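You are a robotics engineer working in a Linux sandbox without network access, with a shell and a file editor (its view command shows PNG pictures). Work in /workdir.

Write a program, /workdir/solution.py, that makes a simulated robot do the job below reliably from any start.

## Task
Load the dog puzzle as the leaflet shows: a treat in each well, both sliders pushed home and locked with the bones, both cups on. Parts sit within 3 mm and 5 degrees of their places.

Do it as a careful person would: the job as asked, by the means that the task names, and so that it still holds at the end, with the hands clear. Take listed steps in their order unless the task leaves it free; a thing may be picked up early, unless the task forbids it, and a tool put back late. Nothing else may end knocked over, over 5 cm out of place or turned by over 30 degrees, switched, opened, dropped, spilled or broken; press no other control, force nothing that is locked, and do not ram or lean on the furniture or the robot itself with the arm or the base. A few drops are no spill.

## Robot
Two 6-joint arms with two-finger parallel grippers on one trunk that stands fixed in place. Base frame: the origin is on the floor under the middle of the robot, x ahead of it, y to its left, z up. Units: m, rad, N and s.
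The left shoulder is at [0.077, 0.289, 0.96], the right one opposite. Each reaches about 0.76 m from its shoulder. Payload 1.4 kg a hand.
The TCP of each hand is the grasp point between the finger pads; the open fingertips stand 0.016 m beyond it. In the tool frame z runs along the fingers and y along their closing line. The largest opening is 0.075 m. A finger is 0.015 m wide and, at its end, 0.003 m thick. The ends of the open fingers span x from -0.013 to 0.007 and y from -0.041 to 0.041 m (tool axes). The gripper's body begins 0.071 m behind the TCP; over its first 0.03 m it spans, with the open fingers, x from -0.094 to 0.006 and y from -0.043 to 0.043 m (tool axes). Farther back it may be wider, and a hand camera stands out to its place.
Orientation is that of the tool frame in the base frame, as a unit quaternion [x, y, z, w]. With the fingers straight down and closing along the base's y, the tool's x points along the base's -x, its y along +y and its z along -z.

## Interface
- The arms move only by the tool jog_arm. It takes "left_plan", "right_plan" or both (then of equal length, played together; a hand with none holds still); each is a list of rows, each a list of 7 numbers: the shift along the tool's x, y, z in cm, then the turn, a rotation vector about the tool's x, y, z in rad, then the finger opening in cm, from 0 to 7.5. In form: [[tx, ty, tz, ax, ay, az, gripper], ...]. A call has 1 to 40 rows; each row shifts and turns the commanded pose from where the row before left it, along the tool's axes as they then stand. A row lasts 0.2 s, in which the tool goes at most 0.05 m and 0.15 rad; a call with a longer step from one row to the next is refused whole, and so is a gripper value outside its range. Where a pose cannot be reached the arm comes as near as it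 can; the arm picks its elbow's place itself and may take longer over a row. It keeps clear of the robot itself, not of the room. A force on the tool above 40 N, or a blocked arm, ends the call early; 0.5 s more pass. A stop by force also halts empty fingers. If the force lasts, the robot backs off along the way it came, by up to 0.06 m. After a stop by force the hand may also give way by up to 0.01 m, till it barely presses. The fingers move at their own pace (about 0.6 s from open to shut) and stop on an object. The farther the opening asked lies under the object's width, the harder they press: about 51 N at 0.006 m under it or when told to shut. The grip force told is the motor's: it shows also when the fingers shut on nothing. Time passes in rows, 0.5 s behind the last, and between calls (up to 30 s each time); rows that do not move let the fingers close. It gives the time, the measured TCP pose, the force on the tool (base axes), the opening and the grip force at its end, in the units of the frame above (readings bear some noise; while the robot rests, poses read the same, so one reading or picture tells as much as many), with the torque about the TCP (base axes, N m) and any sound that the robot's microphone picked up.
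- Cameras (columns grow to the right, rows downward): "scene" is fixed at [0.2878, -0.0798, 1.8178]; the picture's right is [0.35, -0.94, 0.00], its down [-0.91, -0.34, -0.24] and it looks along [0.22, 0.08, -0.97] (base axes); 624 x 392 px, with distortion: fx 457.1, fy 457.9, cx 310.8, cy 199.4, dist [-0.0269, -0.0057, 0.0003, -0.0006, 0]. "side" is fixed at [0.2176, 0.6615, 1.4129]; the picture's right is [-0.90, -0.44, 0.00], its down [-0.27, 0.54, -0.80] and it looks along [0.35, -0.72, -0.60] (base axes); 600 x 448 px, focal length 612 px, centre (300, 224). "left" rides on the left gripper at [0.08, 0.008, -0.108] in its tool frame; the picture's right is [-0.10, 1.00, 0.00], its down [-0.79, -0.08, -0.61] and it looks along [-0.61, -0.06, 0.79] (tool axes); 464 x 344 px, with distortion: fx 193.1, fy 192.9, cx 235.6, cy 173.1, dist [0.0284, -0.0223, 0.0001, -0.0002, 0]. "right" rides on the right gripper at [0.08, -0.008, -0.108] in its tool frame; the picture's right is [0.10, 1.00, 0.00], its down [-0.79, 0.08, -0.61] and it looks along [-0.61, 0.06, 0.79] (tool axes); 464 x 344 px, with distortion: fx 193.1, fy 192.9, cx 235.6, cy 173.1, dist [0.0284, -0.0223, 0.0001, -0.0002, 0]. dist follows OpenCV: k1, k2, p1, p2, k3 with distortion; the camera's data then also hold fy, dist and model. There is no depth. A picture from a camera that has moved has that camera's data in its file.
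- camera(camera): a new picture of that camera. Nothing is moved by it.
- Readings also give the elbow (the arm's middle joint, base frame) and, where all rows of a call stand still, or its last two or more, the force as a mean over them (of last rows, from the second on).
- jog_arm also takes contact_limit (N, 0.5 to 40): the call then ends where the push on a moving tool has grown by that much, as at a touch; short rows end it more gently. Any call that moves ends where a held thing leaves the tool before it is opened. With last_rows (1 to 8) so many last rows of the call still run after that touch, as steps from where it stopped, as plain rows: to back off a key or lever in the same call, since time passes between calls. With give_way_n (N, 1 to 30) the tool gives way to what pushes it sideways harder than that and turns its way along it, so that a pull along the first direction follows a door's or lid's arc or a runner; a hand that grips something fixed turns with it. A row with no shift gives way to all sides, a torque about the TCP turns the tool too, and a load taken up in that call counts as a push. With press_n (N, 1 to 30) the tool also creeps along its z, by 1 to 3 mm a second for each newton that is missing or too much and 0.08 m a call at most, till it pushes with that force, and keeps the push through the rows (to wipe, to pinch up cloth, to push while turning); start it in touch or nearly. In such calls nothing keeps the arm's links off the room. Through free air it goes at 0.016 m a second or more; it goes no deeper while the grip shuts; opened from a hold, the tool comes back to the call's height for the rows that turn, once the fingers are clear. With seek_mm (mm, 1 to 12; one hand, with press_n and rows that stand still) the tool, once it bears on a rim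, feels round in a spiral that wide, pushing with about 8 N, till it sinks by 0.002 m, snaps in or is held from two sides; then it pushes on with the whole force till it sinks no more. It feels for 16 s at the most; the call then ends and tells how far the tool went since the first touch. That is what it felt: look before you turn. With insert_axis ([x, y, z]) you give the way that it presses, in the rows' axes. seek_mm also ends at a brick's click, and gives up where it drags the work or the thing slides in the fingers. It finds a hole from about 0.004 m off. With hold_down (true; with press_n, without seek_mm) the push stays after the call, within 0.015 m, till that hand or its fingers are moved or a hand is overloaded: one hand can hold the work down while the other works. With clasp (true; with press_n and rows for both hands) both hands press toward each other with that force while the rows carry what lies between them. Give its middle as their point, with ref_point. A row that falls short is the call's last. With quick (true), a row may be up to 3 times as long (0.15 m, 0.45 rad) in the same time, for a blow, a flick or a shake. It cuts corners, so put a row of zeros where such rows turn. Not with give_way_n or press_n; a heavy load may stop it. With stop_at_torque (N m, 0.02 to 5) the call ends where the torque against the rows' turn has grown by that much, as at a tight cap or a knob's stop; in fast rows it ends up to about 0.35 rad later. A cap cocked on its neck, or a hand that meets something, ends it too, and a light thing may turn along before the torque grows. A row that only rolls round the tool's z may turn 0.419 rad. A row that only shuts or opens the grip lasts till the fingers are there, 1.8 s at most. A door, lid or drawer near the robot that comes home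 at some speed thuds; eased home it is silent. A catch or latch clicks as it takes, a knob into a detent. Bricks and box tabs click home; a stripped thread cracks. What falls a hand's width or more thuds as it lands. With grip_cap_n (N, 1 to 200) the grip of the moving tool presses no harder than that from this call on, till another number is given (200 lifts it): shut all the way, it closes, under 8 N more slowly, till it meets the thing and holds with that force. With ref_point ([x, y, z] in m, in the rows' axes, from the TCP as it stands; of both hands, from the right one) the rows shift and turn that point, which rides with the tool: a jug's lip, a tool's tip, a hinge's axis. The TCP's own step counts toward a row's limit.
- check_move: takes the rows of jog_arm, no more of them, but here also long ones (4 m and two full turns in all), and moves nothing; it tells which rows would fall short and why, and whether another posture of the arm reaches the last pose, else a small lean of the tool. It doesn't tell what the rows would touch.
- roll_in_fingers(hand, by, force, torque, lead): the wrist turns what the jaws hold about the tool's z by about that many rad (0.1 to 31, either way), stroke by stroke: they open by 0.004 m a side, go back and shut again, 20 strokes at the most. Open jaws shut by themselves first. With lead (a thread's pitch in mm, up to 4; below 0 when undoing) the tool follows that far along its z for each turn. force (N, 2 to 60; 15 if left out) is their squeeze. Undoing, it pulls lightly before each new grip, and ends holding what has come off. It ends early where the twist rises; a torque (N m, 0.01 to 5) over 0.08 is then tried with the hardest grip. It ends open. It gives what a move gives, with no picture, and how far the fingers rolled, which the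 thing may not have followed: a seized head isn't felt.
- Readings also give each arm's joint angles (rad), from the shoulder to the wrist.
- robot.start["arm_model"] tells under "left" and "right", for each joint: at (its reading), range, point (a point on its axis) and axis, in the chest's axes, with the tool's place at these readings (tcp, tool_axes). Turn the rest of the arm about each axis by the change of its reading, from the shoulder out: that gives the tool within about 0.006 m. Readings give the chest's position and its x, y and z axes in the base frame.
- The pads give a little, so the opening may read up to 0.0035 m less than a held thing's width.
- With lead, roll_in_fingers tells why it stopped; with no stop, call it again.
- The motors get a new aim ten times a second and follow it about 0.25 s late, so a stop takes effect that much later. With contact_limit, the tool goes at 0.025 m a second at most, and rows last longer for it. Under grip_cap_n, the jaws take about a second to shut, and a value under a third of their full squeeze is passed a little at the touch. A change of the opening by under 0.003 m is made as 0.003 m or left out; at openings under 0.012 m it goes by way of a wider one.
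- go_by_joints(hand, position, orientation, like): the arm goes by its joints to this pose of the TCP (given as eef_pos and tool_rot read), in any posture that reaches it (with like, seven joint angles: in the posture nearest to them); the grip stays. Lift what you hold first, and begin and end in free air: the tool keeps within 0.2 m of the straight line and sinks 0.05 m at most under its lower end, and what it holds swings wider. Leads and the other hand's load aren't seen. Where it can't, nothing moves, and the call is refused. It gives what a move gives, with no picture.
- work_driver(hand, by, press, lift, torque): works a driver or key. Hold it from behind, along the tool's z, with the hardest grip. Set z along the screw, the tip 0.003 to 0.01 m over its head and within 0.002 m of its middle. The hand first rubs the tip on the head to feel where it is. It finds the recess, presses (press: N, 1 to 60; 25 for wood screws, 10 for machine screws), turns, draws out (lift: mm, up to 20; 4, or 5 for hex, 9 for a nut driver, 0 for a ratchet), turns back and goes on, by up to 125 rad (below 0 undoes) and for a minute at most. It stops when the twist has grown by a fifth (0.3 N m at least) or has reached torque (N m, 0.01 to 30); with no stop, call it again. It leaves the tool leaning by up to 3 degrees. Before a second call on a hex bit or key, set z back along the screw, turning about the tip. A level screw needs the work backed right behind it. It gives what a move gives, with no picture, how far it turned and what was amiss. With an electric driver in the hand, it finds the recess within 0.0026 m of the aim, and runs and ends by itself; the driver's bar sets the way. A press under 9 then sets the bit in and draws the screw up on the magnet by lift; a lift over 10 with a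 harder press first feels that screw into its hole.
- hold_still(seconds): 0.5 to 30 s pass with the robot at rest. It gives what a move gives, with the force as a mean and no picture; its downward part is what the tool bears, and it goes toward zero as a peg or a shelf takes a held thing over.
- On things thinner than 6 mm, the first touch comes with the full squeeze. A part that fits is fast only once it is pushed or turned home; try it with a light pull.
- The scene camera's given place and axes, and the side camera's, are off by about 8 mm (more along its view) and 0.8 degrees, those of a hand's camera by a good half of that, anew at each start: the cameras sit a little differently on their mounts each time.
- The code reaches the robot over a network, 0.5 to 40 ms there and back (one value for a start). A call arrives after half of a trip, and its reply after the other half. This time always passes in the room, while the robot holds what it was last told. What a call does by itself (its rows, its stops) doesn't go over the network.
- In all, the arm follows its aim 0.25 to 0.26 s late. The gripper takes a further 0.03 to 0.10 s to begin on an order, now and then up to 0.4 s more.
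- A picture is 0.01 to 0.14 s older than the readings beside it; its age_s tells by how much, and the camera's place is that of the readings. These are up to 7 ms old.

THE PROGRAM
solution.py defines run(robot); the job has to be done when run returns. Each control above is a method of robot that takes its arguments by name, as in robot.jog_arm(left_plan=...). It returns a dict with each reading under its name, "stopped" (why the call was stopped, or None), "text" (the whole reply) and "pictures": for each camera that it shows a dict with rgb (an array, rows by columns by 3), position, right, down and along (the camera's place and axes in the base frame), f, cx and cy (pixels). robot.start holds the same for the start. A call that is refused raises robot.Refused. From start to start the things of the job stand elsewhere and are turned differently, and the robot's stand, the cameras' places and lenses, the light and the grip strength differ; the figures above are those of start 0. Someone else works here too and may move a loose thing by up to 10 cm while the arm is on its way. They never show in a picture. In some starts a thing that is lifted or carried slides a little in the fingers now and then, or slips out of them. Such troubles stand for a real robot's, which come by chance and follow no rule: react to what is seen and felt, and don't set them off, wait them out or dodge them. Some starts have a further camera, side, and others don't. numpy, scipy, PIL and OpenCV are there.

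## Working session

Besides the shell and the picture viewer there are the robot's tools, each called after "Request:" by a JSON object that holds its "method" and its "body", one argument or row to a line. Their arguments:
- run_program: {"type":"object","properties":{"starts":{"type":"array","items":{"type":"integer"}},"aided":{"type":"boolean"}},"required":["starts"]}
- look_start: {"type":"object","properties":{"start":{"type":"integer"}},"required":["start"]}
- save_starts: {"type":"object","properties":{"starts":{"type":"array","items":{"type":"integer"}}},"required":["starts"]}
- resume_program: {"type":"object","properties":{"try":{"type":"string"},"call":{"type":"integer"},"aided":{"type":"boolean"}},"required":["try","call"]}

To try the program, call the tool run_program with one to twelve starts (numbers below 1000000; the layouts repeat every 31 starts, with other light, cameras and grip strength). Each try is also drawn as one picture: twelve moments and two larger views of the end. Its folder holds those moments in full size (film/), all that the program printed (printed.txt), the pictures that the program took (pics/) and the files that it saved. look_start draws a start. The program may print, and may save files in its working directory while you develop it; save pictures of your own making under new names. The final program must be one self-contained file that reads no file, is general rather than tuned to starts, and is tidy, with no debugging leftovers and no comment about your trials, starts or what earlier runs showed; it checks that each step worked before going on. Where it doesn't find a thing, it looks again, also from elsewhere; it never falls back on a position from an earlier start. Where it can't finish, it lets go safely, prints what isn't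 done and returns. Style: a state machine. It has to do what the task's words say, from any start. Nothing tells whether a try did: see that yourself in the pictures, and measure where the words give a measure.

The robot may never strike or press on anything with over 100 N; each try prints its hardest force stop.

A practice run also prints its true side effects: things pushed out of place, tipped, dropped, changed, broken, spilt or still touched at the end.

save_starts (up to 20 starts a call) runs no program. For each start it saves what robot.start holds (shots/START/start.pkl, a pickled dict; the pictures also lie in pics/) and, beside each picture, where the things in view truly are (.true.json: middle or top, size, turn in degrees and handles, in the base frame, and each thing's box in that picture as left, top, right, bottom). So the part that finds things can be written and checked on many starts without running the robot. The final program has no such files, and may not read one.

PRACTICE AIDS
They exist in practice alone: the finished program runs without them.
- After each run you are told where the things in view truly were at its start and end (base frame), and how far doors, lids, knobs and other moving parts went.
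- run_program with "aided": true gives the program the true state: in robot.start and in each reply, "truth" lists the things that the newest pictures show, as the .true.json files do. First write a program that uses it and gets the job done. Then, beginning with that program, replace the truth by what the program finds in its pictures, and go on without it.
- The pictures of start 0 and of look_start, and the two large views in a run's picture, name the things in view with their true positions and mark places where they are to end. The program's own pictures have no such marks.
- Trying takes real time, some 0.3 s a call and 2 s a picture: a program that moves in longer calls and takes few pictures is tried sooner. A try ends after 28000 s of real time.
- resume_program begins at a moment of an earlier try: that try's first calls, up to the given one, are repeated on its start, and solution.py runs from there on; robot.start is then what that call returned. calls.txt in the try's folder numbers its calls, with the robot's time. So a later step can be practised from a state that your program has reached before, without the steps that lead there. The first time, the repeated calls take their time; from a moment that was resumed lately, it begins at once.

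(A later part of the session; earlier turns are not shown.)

```bash
cd /workdir; cat src/70*.py; cat src/80*.py
```

```text
# ---------------------------------------------------------------- choosing arm, grasp and way

YAWS = np.arange(36) * 10 * DEG
TILTS = np.arange(-7, 43, 7) * DEG
RELAY_COST = 3.0


class Hold:
    """The ways to take a kind of part: the tool in the part's frame, for every yaw and forward tilt."""

    def __init__(self, kind, tips, width, force):
        self.force = force
        matrices = about(2, YAWS)[:, None] @ about(1, -TILTS) @ DOWNWARD
        heights = (tips + 5.9 * np.cos(TILTS) + 6.7 * np.abs(np.sin(TILTS))) * MM
        self.grasps = pose(matrices, heights[:, None] * UP - matrices @ PAD)
        self.widths = np.full(len(YAWS), width * MM)
        self.costs = np.zeros((len(YAWS), 1))
        self.turns = np.arange(0, len(YAWS), len(YAWS) // 2 if kind.period else 1)
        if kind is BONE:
            askew = np.round(np.abs(wrap(YAWS + np.pi / 2, np.pi)) / DEG)
            self.widths = 2 * (15.8 * np.abs(np.sin(YAWS)) + 5.3 * np.abs(np.cos(YAWS)) + 6.5) * MM
            self.costs = np.select([askew == 0, askew == 20, askew == 30, askew == 90], [0, 2.5, 3.5, 3], np.inf)[:, None]
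        self.points = hand_points(width * MM + 16 * MM)

    def folded(self, costs):
        """The cost of each grasp when the part may be set down in any turn that looks the same."""
        return np.min([np.roll(costs, turn, 0) for turn in self.turns], 0)


HOLDS = {TREAT: Hold(TREAT, 3.0, 22.6, 12), SLIDER: Hold(SLIDER, 13.5, 16.8, 25),
         BONE: Hold(BONE, 32.0, 44.6, 20), CUP: Hold(CUP, 34.0, 18.8, 25)}


@dataclass
class Plan:
    cost: float
    arm: Arm
    thing: Thing
    grasp: np.ndarray
    width: float
    slot: Slot
    relay: np.ndarray = None    # where the part is set down first, if no one grasp serves both ends


def stance_costs(world, arm, tools, points, skip=None):
    """How awkward each pose of the tool is: stretched, tilted or near other things."""
    lifted = tools.copy()
    lifted[..., 2, 3] = np.maximum(tools[..., 2, 3], world.ceiling()) + 0.045
    joints = arm.joints_for(tools)
    fine = (joint_room(joints) > 0.12) & arm.reaches(lifted, 0.1)
    joints, tools = joints[fine], tools[fine]
    placed = points @ tools[:, :3, :3].transpose(0, 2, 1) + tools[:, None, :3, 3]
    gap = world.clearance(placed, skip).min(-1)
    heap = world.clutter_height(placed)
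    inside = ((TABLE_Z + heap + 0.02 - placed[..., 2]) * (heap > 0)).max(-1)
    costs = np.full(fine.shape, np.inf)
    costs[fine] = ((np.arccos(np.clip(-tools[:, 2, 2], -1, 1)) / (24 * DEG)) ** 3
                   + 4 * ramp(-joints[:, 2], -1.15, -0.5) ** 2 + 0.25 * joints[:, 5] ** 2
                   + 2 * ramp(-gap, -10 * MM, -2 * MM) ** 2 + 3000 * np.maximum(2 * MM - gap, 0) + 150 * inside)
    return costs


def release_pose(slot):
    """Where the part is when the fingers let go of it, in the board's frame."""
    height = {TREAT: slot.rim + 0.5 * MM, BONE: slot.rim - 10 * MM}.get(slot.kind, slot.entry[2, 3])
    return raised(slot.entry, height - slot.entry[2, 3])


def free_spots(world, count=3):
    """Free places on the table that both arms reach well."""
    xs, ys = np.meshgrid(np.arange(0.28, 0.46, 0.02), np.arange(-0.2, 0.21, 0.02))
    places = np.c_[xs.ravel(), ys.ravel(), np.full(xs.size, TABLE_Z)]
    room = box_distance(carry(inv(world.belief.board()), places), BOARD_HALF)
    if world.tray is not None:
        room = np.minimum(room, box_distance(carry(inv(world.tray), places), TRAY_HALF) + 0.02)
    for thing in world.loose:
        room = np.minimum(room, norm(places - thing.pose[:3, 3], axis=1) - thing.kind.radius)
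    rating = np.minimum(room, 0.075) - 0.15 * norm(places[:, :2] - (0.36, 0), axis=1) - world.clutter_height(places)
    spots = []
    for _ in range(count):
        spots.append(flat(*places[rating.argmax()]))
        rating[norm(places - places[rating.argmax()], axis=1) < 0.07] = -np.inf
    return spots


def plans(world, arms, things, slots, inertia=1.0):
    """The best way for each arm to bring each part to each place, directly or by way of the table."""
    hold, board = HOLDS[slots[0].kind], world.belief.board()

    def costs(arm, frame, skip=None):
        return stance_costs(world, arm, frame @ hold.grasps, hold.points, skip)

    def plan(total, arm, thing, slot, relay=None):
        yaw, tilt = np.unravel_index(total.argmin(), total.shape)
        return Plan(total.min(), arm, thing, hold.grasps[yaw, tilt], hold.widths[yaw], slot, relay)

    def travel(arm, thing):
        turn = norm((thing.pose @ hold.grasps)[..., :3, :3] - arm.pose()[:3, :3], axis=(-2, -1))
        return inertia * (0.6 * np.minimum(turn, 0.5) + 10 * min(norm((thing.pose - arm.pose())[:2, 3]), 0.06))

    picks = {(arm, thing): costs(arm, thing.pose, thing) + hold.costs + travel(arm, thing) + 8 * max(0.7 - thing.score, 0)
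             for arm in arms for thing in things}
    places = {(arm, slot): hold.folded(costs(arm, board @ release_pose(slot))) + hold.costs for arm in arms for slot in slots}
    found = [plan(pick + places[arm, slot], arm, thing, slot) for (arm, thing), pick in picks.items() for slot in slots]
    if min(option.cost for option in found) < RELAY_COST + 1.5:
        return found
    for spot in free_spots(world):
        level = {arm: costs(arm, spot) for arm in arms}
        for turn in range(hold.turns[1]):
            there = {arm: hold.folded(np.roll(level[arm], -turn, 0)) for arm in arms}
            for slot in slots:
                onward = RELAY_COST + min((there[arm] + hold.costs + places[arm, slot]).min() for arm in arms)
                found += [plan(pick + there[arm] + onward, arm, thing, slot, spot @ flat(0, 0, 0, YAWS[turn]))
                          for (arm, thing), pick in picks.items()]
    return found


def high_road(arm, goal, points, ceiling):
    """Joints for a way to the goal on which the given points of the tool stay above the ceiling."""
    def above(frame):
        return raised(frame, max(0, ceiling - carry(frame, points)[:, 2].min()))

    def outward_of(frame):
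        return (frame - arm.base)[:3, 3] * (1, 1, 0)

    start = arm.pose()
    ends = [above(start), above(goal)]
    if norm((start - goal)[:2, 3]) > 0.1:
        radius = np.clip(min(norm(outward_of(end)) for end in ends), 0.36, 0.52)
        drawn_in = [shift(-unit(outward_of(end)) * max(0, norm(outward_of(end)) - radius)) @ end for end in ends]
        ends[1:1] = [frame for frame in drawn_in if arm.reaches(frame)]
    path = arm.line(start, ends[0])
    corners = arm.joints_for(np.array(ends))
    for first, last in zip(corners, corners[1:]):
        for joints in np.linspace(first, last, int(np.abs(last - first).max() / 0.07) + 2)[1:]:
            path.append(arm.joints_for(above(arm.pose(joints=joints))))
    return path + arm.line(ends[-1], goal)


# ---------------------------------------------------------------- the job

LOOSE_FIT = [5 * DEG] * 3 + [20 * MM] * 3
SCENE_ERROR = [0.9 * DEG] * 3 + [9 * MM, 9 * MM, 14 * MM]
PARKED = np.array([0.55, 0.0, 1.9, 1.1, 0.0, 0.0])


class State(Enum):
    SURVEY = auto()
    CALIBRATE = auto()
    CHOOSE = auto()
    APPROACH = auto()
    GRASP = auto()
    CARRY = auto()
    INSERT = auto()
    SET_DOWN = auto()
    RELEASE = auto()
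    INSPECT = auto()
    PUSH = auto()
    RECOVER = auto()
    FINISH = auto()
    DONE = auto()


class Job:
    """The state machine. Each state has a method of its name, which gives the next state."""

    def __init__(self, robot):
        self.robot = robot
        self.belief = Belief()
        self.world = World(self.belief)
        self.arms = [Arm(robot, side, self.belief) for side in ("left", "right")]
        self.arm = None             # the arm that is out over the table
        self.calibrated = False
        self.scene_camera = None
        self.plan = None
        self.held = None            # the pose of the held part in the tool's frame
        self.target = None          # where it goes: in the board's frame, or on the table for a relay
        self.attempts = Counter()

    def run(self, state=State.SURVEY):
        while state is not State.DONE:
            try:
                state = getattr(self, state.name.lower())()
            except Trouble as trouble:
                print(f"{state.name.lower()} ended early: {trouble}")
                state = State.RECOVER

    # ------------------------------------------------------------ moving and looking

    def hanging(self):
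        """Points of the hand and of what it holds, in the tool's frame."""
        points = hand_points(WIDE_OPEN)
        return points if self.held is None else np.vstack([points, carry(self.held, self.plan.thing.kind.corners)])

    def over(self, goal, extra=0.0):
        """The pose above a goal at which the hand and its load clear everything."""
        return raised(goal, self.world.ceiling() + extra - carry(goal, self.hanging())[:, 2].min())

    def travel(self, goal):
        arm = self.arm
        if not arm.aim_known:
            if self.over(arm.pose())[2, 3] > arm.pose()[2, 3]:
                arm.move(self.over(arm.pose(), 5 * MM))
            arm.go_by_joints(arm.joints)
        arm.follow(high_road(arm, goal, self.hanging(), self.world.ceiling()))

    def park(self):
        if self.arm is not None:
            self.travel(self.arm.pose(joints=PARKED * (-self.arm.mirror, 1, 1, 1, 1, 1)))
        self.arm = None

    def use(self, arm):
        if arm is not self.arm:
            self.park()
        self.arm = arm

    def look(self):
        """A picture by the working hand. Where it shows the board, it puts the belief right."""
        arm, belief = self.arm, self.belief
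        picture = arm.look()
        others = self.world.blockers(picture)
        if self.held is not None:
            others += bodies(self.plan.thing.kind, inv(arm.lens()) @ self.held)

        def predict(state):
            return inv(arm.pose(state) @ arm.lens(state)) @ belief.board(state)

        def good(fit):
            return fit.agree > 90 and fit.share > 0.55

        seen = predict(belief.mean)
        picture.board = None
        if picture.shows(carry(seen, BOARD_EDGES[:, :3]), others).sum() < 150:
            return picture
        fit = fit_board(picture, seen, (6, 4, 3, 2, 2), LOOSE_FIT, others)
        if not good(fit) or fit.share < 0.7:
            wide = (18, 14, 10, 7, 5, 3, 2, 2)
            fit = max(fit, fit_board(picture, seen, wide, LOOSE_FIT, others),
                      search_board(picture, belief.board()[:2, 3], (0.3, 0.3), wide, LOOSE_FIT, others),
                      key=lambda fit: fit.agree)
        if good(fit):
            noise = inv(fit.information + np.eye(6)) + np.diag(np.square([0.04 * DEG] * 3 + [0.1 * MM] * 3))
            if not belief.update(predict, fit, noise, 40):
                belief.put_board(picture.camera @ fit.seen)
                belief.loosen(arm.index[WANDER], 0.004)
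                belief.update(predict, fit, noise)
            picture.camera = arm.pose() @ arm.lens()
            picture.board = fit
        return picture

    def measure_held(self, picture):
        """Fit the held part anew, for it may have slid in the fingers. Tells whether it is there."""
        lens, kind = self.arm.lens(), self.plan.thing.kind
        sigma = [1 * DEG, 4 * DEG, 4 * DEG if kind.period else 0.5 * DEG, 2 * MM, 0.7 * MM, 1.5 * MM]
        fit = fit_part(picture, kind, inv(lens) @ self.held, (5, 3, 2, 2), sigma, inv(lens) @ shift(PAD))
        if fit.share < 0.4:
            return False
        print("   held", fit.agree, round(fit.share, 2), to_twist(inv(shift(PAD)) @ lens @ fit.seen @ inv(self.held) @ shift(PAD)) / np.repeat([DEG, MM], 3))
        self.held = lens @ fit.seen
        return True

    def error_to(self, goal):
        """How far the tool is from a goal: its turn, and the shift of the fingertips."""
        now = self.arm.pose()
        return apart(now, goal)[1], carry(goal, PAD) - carry(now, PAD)

    def tried(self, what, limit):
        self.attempts[what] += 1
        return self.attempts[what] > limit

    # ------------------------------------------------------------ the states

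    def survey(self):
        if self.tried("survey", 25):
            return State.FINISH
        for arm in self.arms:
            if not self.calibrated or arm is self.arm:
                self.arm = arm
                self.park()
        picture = Picture(self.robot.camera(camera="scene")["pictures"]["scene"])
        if self.scene_camera is not None:
            picture.camera = self.scene_camera
        level = [0.2 * DEG, 0.2 * DEG, 5 * DEG, 20 * MM, 20 * MM, 0.2 * MM if self.scene_camera is not None else 10 * MM]
        fit = search_board(picture, REGION_MIDDLE, REGION_HALF, (6, 4, 3, 2), level)
        if fit.agree < 150:
            return State.SURVEY
        board = picture.camera @ fit.seen
        if not self.calibrated:
            self.belief.put_board(board)
            return State.CALIBRATE
        if self.scene_camera is None:
            board = self.belief.board()
            fit = fit_board(picture, fit.seen, (3, 2, 2), SCENE_ERROR, anchor=np.eye(4), prior=inv(picture.told) @ board)
            picture.camera = self.scene_camera = board @ inv(fit.seen)
        elif apart(board, self.belief.board())[0] > 4 * MM or apart(board, self.belief.board())[1] > 2 * DEG:
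            self.belief.put_board(board)
        self.world.map_table(picture)
        self.world.loose = self.world.candidates(picture, REGION_MIDDLE, REGION_HALF, 1.6 * MM)
        return State.CHOOSE

    def calibrate(self):
        """Each hand looks at the board from several sides, which shows how its readings are off."""
        for arm in reversed(self.arms):
            self.use(arm)
            for roll, tilt, sway, height in ((0, 15, 0, 0.15), (70, 5, 8, 0.11), (0, 30, -10, 0.10), (-70, 5, -8, 0.11), (0, 0, 10, 0.09)):
                middle = self.belief.board()[:3, 3]
                out = (middle - arm.base[:3, 3]) * (1, 1, 0)
                matrix = (about(2, np.arctan2(out[1], out[0])) @ about(1, -tilt * DEG) @ about(0, sway * DEG)
                          @ about(2, roll * DEG) @ DOWNWARD)
                views = [pose(matrix, middle + height * UP - 0.03 * matrix[:, 0] - back * unit(out)) for back in np.arange(0, 0.5, 0.02)]
                view = next((view for view in views if arm.reaches(view, 0.2) and view[0, 3] < 0.55), None)
                if view is None:
                    continue
                self.travel(view)
                picture = self.look()
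                fingers = fit_fingers(picture, inv(arm.lens()), arm.read("opening"))
                if fingers.share > 0.6:
                    self.belief.update(lambda state: inv(arm.lens(state)), fingers,
                                       np.diag(np.square([1, 1, 1, 1.5 * MM, 0.5 * MM, 1.5 * MM])), 40)
        self.park()
        self.calibrated = True
        return State.SURVEY

    def choose(self):
        todo = [slot for slot in self.world.slots if not slot.done]
        if not todo:
            return State.FINISH
        slots = [slot for slot in todo if slot.kind is todo[0].kind]
        things = [thing for thing in self.world.loose if thing.kind is slots[0].kind]
        if self.tried(("choose", len(todo)), 14):
            return State.FINISH
        if not things:
            return State.SURVEY
        self.plan = min(plans(self.world, self.arms, things, slots), key=lambda plan: plan.cost)
        return State.APPROACH if np.isfinite(self.plan.cost) else State.SURVEY

    def approach(self):
        """Go over the part and see that it is where it was, and what stands round it."""
        plan = self.plan
        self.use(plan.arm)
        self.arm.opening = plan.width + 16 * MM
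        hover = self.over(plan.thing.pose @ plan.grasp, 10 * MM)
        self.travel(hover)
        found = self.world.scan(self.look(), plan.thing.pose[:2, 3], 0.09)
        same = [thing for thing in found if thing.kind is plan.thing.kind and apart(thing.pose, plan.thing.pose)[0] < 0.03]
        if not same:
            return State.SURVEY
        slots = [slot for slot in self.world.slots if not slot.done and slot.kind is plan.thing.kind]
        self.plan = plan = min(plans(self.world, self.arms, same, slots, 5), key=lambda plan: plan.cost)
        if not np.isfinite(plan.cost):
            return State.SURVEY
        distance, angle = apart(hover, self.over(plan.thing.pose @ plan.grasp, 10 * MM))
        if plan.arm is self.arm and distance < 0.025 and angle < 25 * DEG:
            return State.GRASP
        return State.FINISH if self.tried("approach", 40) else State.APPROACH

    def grasp(self):
        arm, plan, thing = self.arm, self.plan, self.plan.thing
        arm.opening = plan.width + 16 * MM
        goal = thing.pose @ plan.grasp
        arm.move(raised(goal, 0.025), raised(goal, 1 * MM))
        for _ in range(4):
            if not self.world.track(self.look(), thing):
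                return State.SURVEY
            goal = thing.pose @ plan.grasp
            angle, miss = self.error_to(goal)
            if angle < 2 * DEG and norm(miss[:2]) < 1.5 * MM and abs(miss[2]) < 1.2 * MM:
                break
            arm.move(goal)
            angle, miss = self.error_to(goal)
            if angle < 2 * DEG and norm(miss[:2]) < 1.5 * MM and abs(miss[2]) < 1.2 * MM:
                break
        arm.grip(0, HOLDS[thing.kind].force)
        if arm.read("opening") < 8 * MM:
            arm.grip(plan.width + 16 * MM)
            return State.SURVEY
        self.held = inv(arm.pose()) @ thing.pose
        self.held = shift(0, -carry(self.held, carry(plan.grasp, PAD))[1], 0) @ self.held
        self.world.loose.remove(thing)
        return State.CARRY

    def destination(self):
        return self.target if self.plan.relay is not None else self.belief.board() @ self.target

    def carry(self):
        plan, hold = self.plan, HOLDS[self.plan.thing.kind]
        targets = (release_pose(plan.slot) if plan.relay is None else plan.relay) @ pose(about(2, YAWS[hold.turns]))
        frames = targets if plan.relay is not None else self.belief.board() @ targets
        costs = stance_costs(self.world, self.arm, frames @ inv(self.held), hold.points)
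        self.target = targets[costs.argmin()]
        self.travel(self.over(self.destination() @ inv(self.held)))
        picture = self.look()
        if not self.measure_held(picture):
            print("held part not seen")
        return State.INSERT if plan.relay is None else State.SET_DOWN

    def set_down(self):
        goal = self.destination() @ inv(self.held)
        self.arm.move(raised(goal, 0.01), raised(goal, -1 * MM), free=False)
        return State.RELEASE

    def part_on_board(self):
        return inv(self.belief.board()) @ self.arm.pose() @ self.held

    def insert(self):
        arm, slot = self.arm, self.plan.slot
        ready = raised(self.target, slot.rim + 4 * MM - self.target[2, 3])
        if slot.kind is TREAT:
            ready = self.target
        for _ in range(2):
            arm.move(self.belief.board() @ ready @ inv(self.held))
            picture = self.look()
            self.measure_held(picture)
            off = to_twist(inv(ready) @ self.part_on_board())
            print("ready", off[:3] / DEG, off[3:] / MM)
            if norm(off[3:5]) < (1.5 if slot.kind is TREAT else 0.7) * MM and norm(off[:3]) < 1 * DEG:
                break
        if slot.kind is not TREAT:
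            arm.move(self.belief.board() @ self.target @ inv(self.held), pace=0.003, free=False)
            for _ in range(3):
                self.measure_held(self.look())
                off = to_twist(inv(self.target) @ self.part_on_board())
                print("down", off[:3] / DEG, off[3:] / MM, arm.read("force"))
                if off[5] < 3 * MM:
                    break
                print(arm.jog([np.zeros(6)] * 3, press_n=6, seek_mm=4, insert_axis=(-arm.pose()[2, :3]).tolist()), {k: v for k, v in arm.reply.items() if not k.startswith(("left_", "right_", "chest", "text", "truth", "pict"))})
        return State.RELEASE

    def release(self):
        arm, plan = self.arm, self.plan
        arm.grip(arm.read("opening") + (6 if plan.thing.kind is BONE else 9) * MM)
        plan.thing.pose, self.held = arm.pose() @ self.held, None
        self.travel(self.over(arm.pose(), 15 * MM))
        if plan.relay is None:
            return State.INSPECT
        plan.thing.pose = flat(*plan.thing.pose[:2, 3], TABLE_Z, yaw_of(plan.thing.pose))
        self.world.loose.append(plan.thing)
        return State.CHOOSE

    def measure_placed(self, picture, slot, guess):
        seen = inv(picture.camera) @ self.belief.board() @ guess
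        sigma = [3 * DEG, 3 * DEG, 5 * DEG if slot.kind.period else 1e-4, 4 * MM, 4 * MM, 2 * MM]
        fit = fit_part(picture, slot.kind, seen, (6, 4, 3, 2), sigma, others=self.world.blockers(picture, slot))
        part = inv(self.belief.board()) @ picture.camera @ fit.seen
        off = to_twist(inv(guess) @ part)
        print("placed", slot.name, fit.agree, round(fit.share, 2), off[:3] / DEG, off[3:] / MM)
        return part

    def inspect(self):
        slot = self.plan.slot
        slot.part = self.measure_placed(self.look(), slot, slot.entry)
        if slot.kind is SLIDER:
            return State.PUSH
        slot.done = True
        return State.CHOOSE

    def push(self):
        """Slide the slider home with one finger behind its knob."""
        slot, hold, board = self.plan.slot, HOLDS[SLIDER], self.belief.board()
        way = unit((slot.home - slot.entry)[:3, 3])
        askew = np.abs(wrap(YAWS + np.pi / 2, np.pi))[:, None]
        costs = [sum(stance_costs(self.world, arm, board @ end @ hold.grasps, hold.points, slot) for end in (slot.entry, slot.home))
                 + np.where(askew < 35 * DEG, (askew / (15 * DEG)) ** 2, np.inf) + 2 * (arm is not self.arm) for arm in self.arms]
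        index, yaw, tilt = np.unravel_index(np.argmin(costs), np.shape(costs))
        self.use(self.arms[index])
        arm, grasp = self.arm, hold.grasps[yaw, tilt]
        arm.opening = hold.widths[yaw] + 14 * MM
        start = flat(*slot.part[:2, 3], slot.entry[2, 3]) @ grasp
        self.travel(self.over(board @ start))
        self.look()
        arm.move(self.belief.board() @ start)
        closing = grasp[:3, 1] * np.sign(grasp[:3, 1] @ way)
        end = shift(closing * 7 * MM) @ slot.home @ grasp
        for extra in (0, 1.5, 3):
            arm.move(self.belief.board() @ shift(way * extra * MM) @ end, pace=0.008, free=False)
            slot.part = self.measure_placed(self.look(), slot, slot.home)
            print(arm.read("force"))
            if (slot.home - slot.part)[:3, 3] @ way < 0.8 * MM:
                break
        arm.move(self.belief.board() @ slot.home @ grasp)
        slot.done = True
        return State.CHOOSE

    def recover(self):
        if self.tried("recover", 8):
            return State.DONE
        if self.held is not None and self.arm.read("opening") > 8 * MM:
            return State.CARRY
        self.held = None
        self.arm.grip(WIDE_OPEN)
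        return State.SURVEY

    def finish(self):
        self.park()
        missing = [slot.name for slot in self.world.slots if not slot.done]
        print("Not done: " + ", ".join(missing) if missing else "The puzzle is loaded.")
        return State.DONE


def run(robot):
    Job(robot).run()
```

```bash
cd /workdir; cat dev/devtail.py dev/lib.py dev/p1.py dev/t1.py; ls runs shots/0
```

```text
# ======== DEV ONLY
import pickle as _pk, time as _time, traceback as _tb, builtins as _bi, io as _io
np.set_printoptions(linewidth=200, suppress=True, precision=1)
_LOG = dict(calls=[], fits=[], states=[], text=[])
_ECHO = False
def print(*a):
    s = ' '.join(str(x) for x in a); _LOG['text'].append(s)
    if _ECHO: _bi.print(s)
class _Rec:
    def __init__(s, r): s.r = r; s.start = r.start; s.Refused = r.Refused; s.npic = 0; s.clock = 0
    def __getattr__(s, name):
        f = getattr(s.r, name)
        def g(**k):
            o = f(**k); d = dict(o); d.pop('text', None) if 'press_n' not in k and not o.get('stopped') else None
            s.clock = o.get('clock', s.clock)
            if d.get('pictures'):
                s.npic += 1
                d['pictures'] = {n: {**p, 'rgb': cv2.imencode('.webp', np.asarray(p['rgb']), [cv2.IMWRITE_WEBP_QUALITY, 101])[1] if _KEEP else None} for n, p in d['pictures'].items()}
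            _LOG['calls'].append((name, k, d))
            if o.get('stopped'): print('  !! stopped', o['stopped'])
            return o
        return g
_KEEP = False
def _snap(job):
    r = job.robot; job.robot = None
    for a in job.arms: a.robot = None; a.reply = {k: v for k, v in a.reply.items() if k not in ('pictures', 'truth', 'text')}
    f = _io.BytesIO(); P = _pk.Pickler(f); G = {id(globals()[n]): n for n in ('TREAT','SLIDER','BONE','CUP','Job','Arm','Belief','World','Thing','Slot','Plan')}
    try: return _flatten(job, {})
    finally:
        job.robot = r
        for a in job.arms: a.robot = r
def _flatten(o, memo):
    if isinstance(o, Kind): return ('K', o.name)
    if isinstance(o, (Job, Arm, Belief, World, Thing, Slot, Plan, Lag)):
        if id(o) in memo: return ('R', id(o))
        memo[id(o)] = 1
        return ('O', type(o).__name__, id(o), {k: _flatten(v, memo) for k, v in vars(o).items()})
    if isinstance(o, list): return ('L', [_flatten(v, memo) for v in o])
    if isinstance(o, Counter): return ('V', Counter({k: v for k, v in o.items() if isinstance(k, (str, tuple))}))
    if isinstance(o, np.ndarray): return ('V', o.astype(np.float16) if o.size > 10000 else o.astype(np.float32) if o.size > 5000 else o.copy())
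    return ('V', o)
def _restore(t, memo):
    if t[0] == 'K': return next(k for k in KINDS if k.name == t[1])
    if t[0] == 'R': return memo[t[1]]
    if t[0] == 'L': return [_restore(v, memo) for v in t[1]]
    if t[0] == 'V': return t[1].astype(float) if isinstance(t[1], np.ndarray) and t[1].dtype.kind == 'f' else t[1]
    o = memo[t[2]] = object.__new__(globals()[t[1]])
    for k, v in t[3].items(): setattr(o, k, _restore(v, memo))
    return o
def _wrap_state(name):
    f = getattr(Job, name)
    def g(s):
        import zlib
        _LOG['states'].append((len(_LOG['calls']), name, zlib.compress(_pk.dumps(_snap(s)), 1)))
        print(f'[{len(_LOG["states"])-1}] call {len(_LOG["calls"])} t={s.robot.clock:.0f} {name.upper()}')
        o = f(s)
        if name in ('choose', 'approach') and s.plan is not None and o in (State.APPROACH, State.GRASP):
            p = s.plan; T = p.thing.pose @ p.grasp
            print(f'    plan {p.cost:.1f} {p.arm.side} {p.thing.kind.name} {p.thing.pose[:3,3]*1000} tilt {np.degrees(np.arccos(min(1,-T[2,2]))):.0f} yaw {np.degrees(yaw_of(T))%360-180:.0f} w {p.width*1000:.0f} -> {p.slot.name}', '' if p.relay is None else f'relay {p.relay[:2,3]*1000}')
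        if name == 'survey' and o is State.CHOOSE:
            print('    board', s.belief.board()[:2, 3] * 1000, round(yaw_of(s.belief.board()) / DEG, 1), 'tray', None if s.world.tray is None else s.world.tray[:2, 3] * 1000, ' '.join(f'{t.kind.name[0]}({t.pose[0,3]*1000:.0f},{t.pose[1,3]*1000:.0f}){t.score:.2f}' for t in s.world.loose))
        return o
    setattr(Job, name, g)
for _s in State:
    if _s is not State.DONE: _wrap_state(_s.name.lower())
def _wrap_fit(name):
    f = globals()[name]
    def g(picture, *a, **k):
        o = f(picture, *a, **k); kind = a[0].name if isinstance(a[0], Kind) else name[4:]
        _LOG['fits'].append((len(_LOG['calls']) - 1, kind, a[1] if isinstance(a[0], Kind) else a[0], o.seen, o.agree, o.share, picture.camera))
        return o
    globals()[name] = g
for _n in ('fit_board', 'fit_part', 'fit_fingers'): _wrap_fit(_n)
_look = Job.look
def _look2(s):
    A = s.arm; before = (A.pose() @ A.lens(), s.belief.board()); p = _look(s)
    if p.board is not None:
        d = to_twist(inv(inv(before[1]) @ before[0]) @ inv(s.belief.board()) @ p.camera)
        print(f'    pic {len(_LOG["calls"])-1} board {p.board.agree} {p.board.share:.2f} jump {norm(d[:3])/DEG:.2f}deg {norm(d[3:])/MM:.1f}mm' + (f' BOARD MOVED {apart(before[1], s.belief.board())[0]/MM:.0f}' if apart(before[1], s.belief.board())[0] > .003 else ''))
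    else: print(f'    pic {len(_LOG["calls"])-1} no board')
    return p
Job.look = _look2
_follow = Arm.follow
def _follow2(s, path, *a, **k):
    goal = s.pose(joints=path[-1]); _follow(s, path, *a, **k); d = s.pose()
    print(f'    move {s.side[0]} to {goal[:3,3]*1000} err {(d-goal)[:3,3]*1000} {apart(d,goal)[1]/DEG:.2f}deg F {s.read("force")} op {s.read("opening")*1000:.1f}')
Arm.follow = _follow2
_RESUME = None
_SKIP = ()
def run(robot):
    t0 = _time.process_time(); r = _Rec(robot)
    _LOG['start'] = {**robot.start, 'pictures': {n: {**p, 'rgb': np.asarray(p['rgb'])[::8, ::8].copy()} for n, p in robot.start.get('pictures', {}).items()}}
    try:
        if _RESUME:
            import zlib, base64
            job = _restore(_pk.loads(zlib.decompress(base64.b64decode(_RESUME[1]))), {}); job.robot = r
            for a in job.arms: a.robot = r
            job.run(State[_RESUME[0].upper()])
        else:
            job = Job(r)
            for sl in job.world.slots: sl.done = sl.kind.name in _SKIP
            job.run()
        for a in job.arms: print(a.side, (a.errors() * 1000).round(1).tolist(), a.lag.terms * 1000)
    except Exception:
        print(_tb.format_exc())
    finally:
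        print(f'END cpu {_time.process_time()-t0:.0f}s clock {r.clock} calls {len(_LOG["calls"])} pics {r.npic}')
        if not _ECHO:
            open('log.txt', 'w').write('\n'.join(_LOG['text'])); _pk.dump(_LOG, open('log.pkl', 'wb'))
            _bi.print('\n'.join(t for t in _LOG['text'] if t.startswith(('END', 'Not', 'The', 'Trace')) or 'early' in t)[-900:])
import glob,pickle,sys,os,time
for _f in sorted(glob.glob('/workdir/src/*.py')): exec(compile(open(_f).read(),_f,'exec'))
np.set_printoptions(linewidth=200,suppress=True,precision=2)
from vis import mont,pics
def shot(i): return pickle.load(open(f'/workdir/shots/{i}/start.pkl','rb'))
def draw(pic,sets,c=None,r=50,s=360):
    if c is None: c=sets[0].mean(0)
    c=np.array(c,float); k=s/(2*r)
    im=cv2.warpAffine(np.asarray(pic.data['rgb']),np.array([[k,0,s/2-k*c[0]],[0,k,s/2-k*c[1]]]),(s,s),flags=cv2.INTER_CUBIC)
    for uv,col in zip(sets,[(255,0,255),(0,0,255),(255,255,0),(255,0,0)]):
        for u in (uv-c)*k+s/2: cv2.circle(im,tuple(np.clip(u*16,-1e5,1e5).astype(int)),14,col,-1,cv2.LINE_AA,4)
    return im
import zlib
_t=open('/workdir/dev/devtail.py').read()
exec(_t[_t.index('def _restore'):_t.index('def _wrap_state')])
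def U(o,h):
    s=-1 if h=='left' else 1; u=np.array(o[h+'_joint angles'])[[0,1,3,4,5,6]]; return np.array([s*u[0],u[1],u[2],u[3],s*(u[4]-np.pi/2),s*u[5]])
class Run:
    def __init__(s,name):
        s.dir=glob.glob(f'/workdir/runs/{name}*')[0]; s.L=pickle.load(open(s.dir+'/log.pkl','rb')); s.calls=s.L['calls']; s.fits=s.L['fits']
        idx=[i for i,c in enumerate(s.calls) if c[0]=='camera']
        files=[f for f in sorted(glob.glob(s.dir+'/pics/*.png'),key=lambda f:int(os.path.basename(f).split('_')[0])) if not os.path.basename(f).startswith('000')]
        s.files=dict(zip(idx,files[-len(idx):])); s.idx=idx
    def cam(s,i): return s.calls[i][1]['camera']
    def data(s,i):
        p=dict(s.calls[i][2]['pictures'][s.cam(i)]); p['rgb']=cv2.imread(s.files[i])[...,::-1].copy(); return p
    def job(s,k): return _restore(pickle.loads(zlib.decompress(s.L['states'][k][2])),{})
    def job_after(s,i): return s.job(next((k for k,x in enumerate(s.L['states']) if x[0]>i),len(s.L['states'])-1))
    def reply(s,i): return next(c[2] for c in s.calls[i::-1] if c[0]!='camera')
    def pic(s,i):
        p=Picture(s.data(i)); j=s.job_after(i); c=s.cam(i)
        if c in('left','right'):
            a=j.arms[c=='right']; a.joints=U(s.reply(i),c); p.camera=a.pose()@a.lens(); p.lens=a.lens()
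            F=[f for f in s.fits if f[0]==i and f[1]!='fingers' and f[1]!='board']
            if F: p.camera=F[-1][6]
            p.blockers=[planes_of(x)@a.lens() for x in hand_pieces(s.reply(i)[c+'_opening'])]
        elif j.scene_camera is not None and c=='scene': p.camera=j.scene_camera
        return p
    def show(s,i,kinds=None,c=None,r=None,size=464,last=False):
        p=s.pic(i); K={k.name:k for k in KINDS}; sets=[]
        F=[f for f in s.fits if f[0]==i and f[1] in K and (kinds is None or f[1] in kinds)]
        if last: F=F[-1:]
        for f in F:
            k=K[f[1]]; pts=np.vstack([k.rims[::2,:3],silhouette(p,f[3],k.pieces)[0][::3]]); sets.append((p.project(carry(f[3],pts)),f))
        if r: im=draw(p,[np.vstack([x for x,f in sets])] if sets else [],c if c is not None else sets[-1][0].mean(0) if sets else (235,190),r,size)
        else:
            im=p.data['rgb'].copy()
            for uv,f in sets:
                for u in uv: cv2.circle(im,tuple(np.clip(u*16,-1e5,1e5).astype(int)),8,(255,0,255),-1,cv2.LINE_AA,4)
                cv2.putText(im,f'{f[1][0]}{f[5]:.2f}',tuple(np.clip(uv.max(0),0,999).astype(int)),0,.35,(255,255,0))
        cv2.putText(im,f'{i}'+(f' {sets[-1][1][4]} {sets[-1][1][5]:.2f}' if r and sets else ''),(3,14),0,.5,(255,255,255),1,cv2.LINE_AA); return im
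    def motions(s):
        out=[]; aim={}; base={h:shift(.06,y,.96) for h,y in(('left',.3),('right',-.3))}; q={}
        rd=U
        for i,(n,k,o) in enumerate(s.calls):
            if n=='go_by_joints':
                h=k['hand']; aim[h]=pose(Rotation.from_quat(k['orientation']).as_matrix(),k['position']); q[h]=rd(o,h)
            if n=='jog_arm':
                h='left' if 'left_plan' in k else 'right'
                if h not in aim: continue
                A=[inverse(inv(base[h])@aim[h])]
                for r in k[h+'_plan']: aim[h]=aim[h]@from_twist(np.r_[r[3:6],np.array(r[:3])/100]); A.append(inverse(inv(base[h])@aim[h]))
                out.append((i,h,np.array(A),q[h],rd(o,h),o)); q[h]=rd(o,h)
                if o['stopped'] or 'press_n' in k: del aim[h]
        return out
def setpic(d):
    p=Picture({**d['data'],'rgb':cv2.imread(d['file'])[...,::-1].copy()}); p.camera=d['camera']; p.blockers=d['blockers']; return p
KN={k.name:k for k in KINDS}
def tpose(t): return flat(*t['centre'][:2],t['foot_top_z'][0],t['yaw']*DEG)
from lib import *
sys.path.insert(0,'..'); os.chdir('..')
from tab import truth
N={'liver treat':TREAT,'puzzle slider':SLIDER,'locking bone':BONE,'puzzle cup':CUP}
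class FR: pass
for i in map(int,sys.argv[1:]):
    r=FR(); r.start=shot(i); J=Job(r); T=truth(i); W=J.world
    for t in T:
        P=flat(*t['centre'][:2],t['foot_top_z'][0],t['yaw']*DEG) if 'foot_top_z' in t else None
        if t['name']=='dog puzzle board': J.belief.put_board(P)
        if 'tray' in t['name']: W.tray=P@flat(0,0,0,np.pi/2)
        if t['name'] in N: W.loose.append(Thing(N[t['name']],P))
    s=f'{i}: '; t0=time.time()
    while True:
        todo=[x for x in W.slots if not x.done]
        if not todo: break
        sl=[x for x in todo if x.kind is todo[0].kind]; th=[x for x in W.loose if x.kind is sl[0].kind]
        if not th: sl[0].done=True; continue
        p=min(plans(W,J.arms,th,sl),key=lambda p:p.cost); G=p.thing.pose@p.grasp
        s+=f"{p.thing.kind.name[0]}{p.arm.side[0].upper()}{np.degrees(np.arccos(min(1,-G[2,2]))):.0f}"+(f"w{p.width*1000:.0f}" if p.thing.kind is BONE else '')+f"({p.cost:.1f}){'>' if p.relay is not None else ' '}"
        if not np.isfinite(p.cost) or len(s)>300: break
        if p.relay is not None: p.thing.pose=p.relay
        else: W.loose.remove(p.thing); p.slot.done=True; p.slot.part=p.slot.home
    print(s,f'{time.time()-t0:.0f}s')
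from lib import *
sys.path.insert(0,'..'); os.chdir('..')
from tab import truth
N={'liver treat':TREAT,'puzzle slider':SLIDER,'locking bone':BONE,'puzzle cup':CUP}
for i in range(31):
    t0=time.time(); pic=Picture(shot(i)['pictures']['scene']); T=truth(i)
    b=[t for t in T if t['name']=='dog puzzle board'][0]
    f=search_board(pic,(.52,.1),(.35,.55),[.5*DEG,.5*DEG,.1,.02,.02,.01]); B=pic.camera@f.seen
    s=f"{i} B {f.agree} {f.share:.2f} {((B[:3,3]-[*b['centre'][:2],.774])*1000).round()} {np.degrees(wrap(yaw_of(B)-b['yaw']*DEG)):.0f}"
    rgb,valid,places=pic.from_above((.52,-.1),(.35,.45),.748,.004); sc,Tr=match_rectangle(like_metal(rgb),valid,places,TRAY_HALF,.004)
    t=[t for t in T if 'tray' in t['name']][0]; off=Tr[:2,3]-t['centre'][:2]; s+=f" T {sc:.2f} {(off*1000).round()} {np.degrees(wrap(yaw_of(Tr),np.pi)):.0f}"
    for n,k in N.items():
        pk=peaks(*match_face(pic,k,(.51,-.13),(.26,.25),.742,.0015),.742,.2,.02)
        tr=[np.array(t['centre'][:2])+off for t in T if t['name']==n]
        good=[max([sc for sc,P in pk if norm(P[:2,3]-c)<.012],default=0) for c in tr]
        bad=[(sc,P[:2,3]) for sc,P in pk if min(norm(P[:2,3]-c) for c in tr)>=.012][:1]
        s+=f" |{k.name[0]} {min(good):.2f}"+''.join(f" x{sc:.2f}({p[0]:.2f},{p[1]:.2f})" for sc,p in bad)
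    print(s,f'{time.time()-t0:.1f}s')
runs:
003_start8
004_start8
005_start15
005_start8
005_start9
006_start8
007_start8
008_start27
008_start4

shots/0:
pics
start.pkl
```

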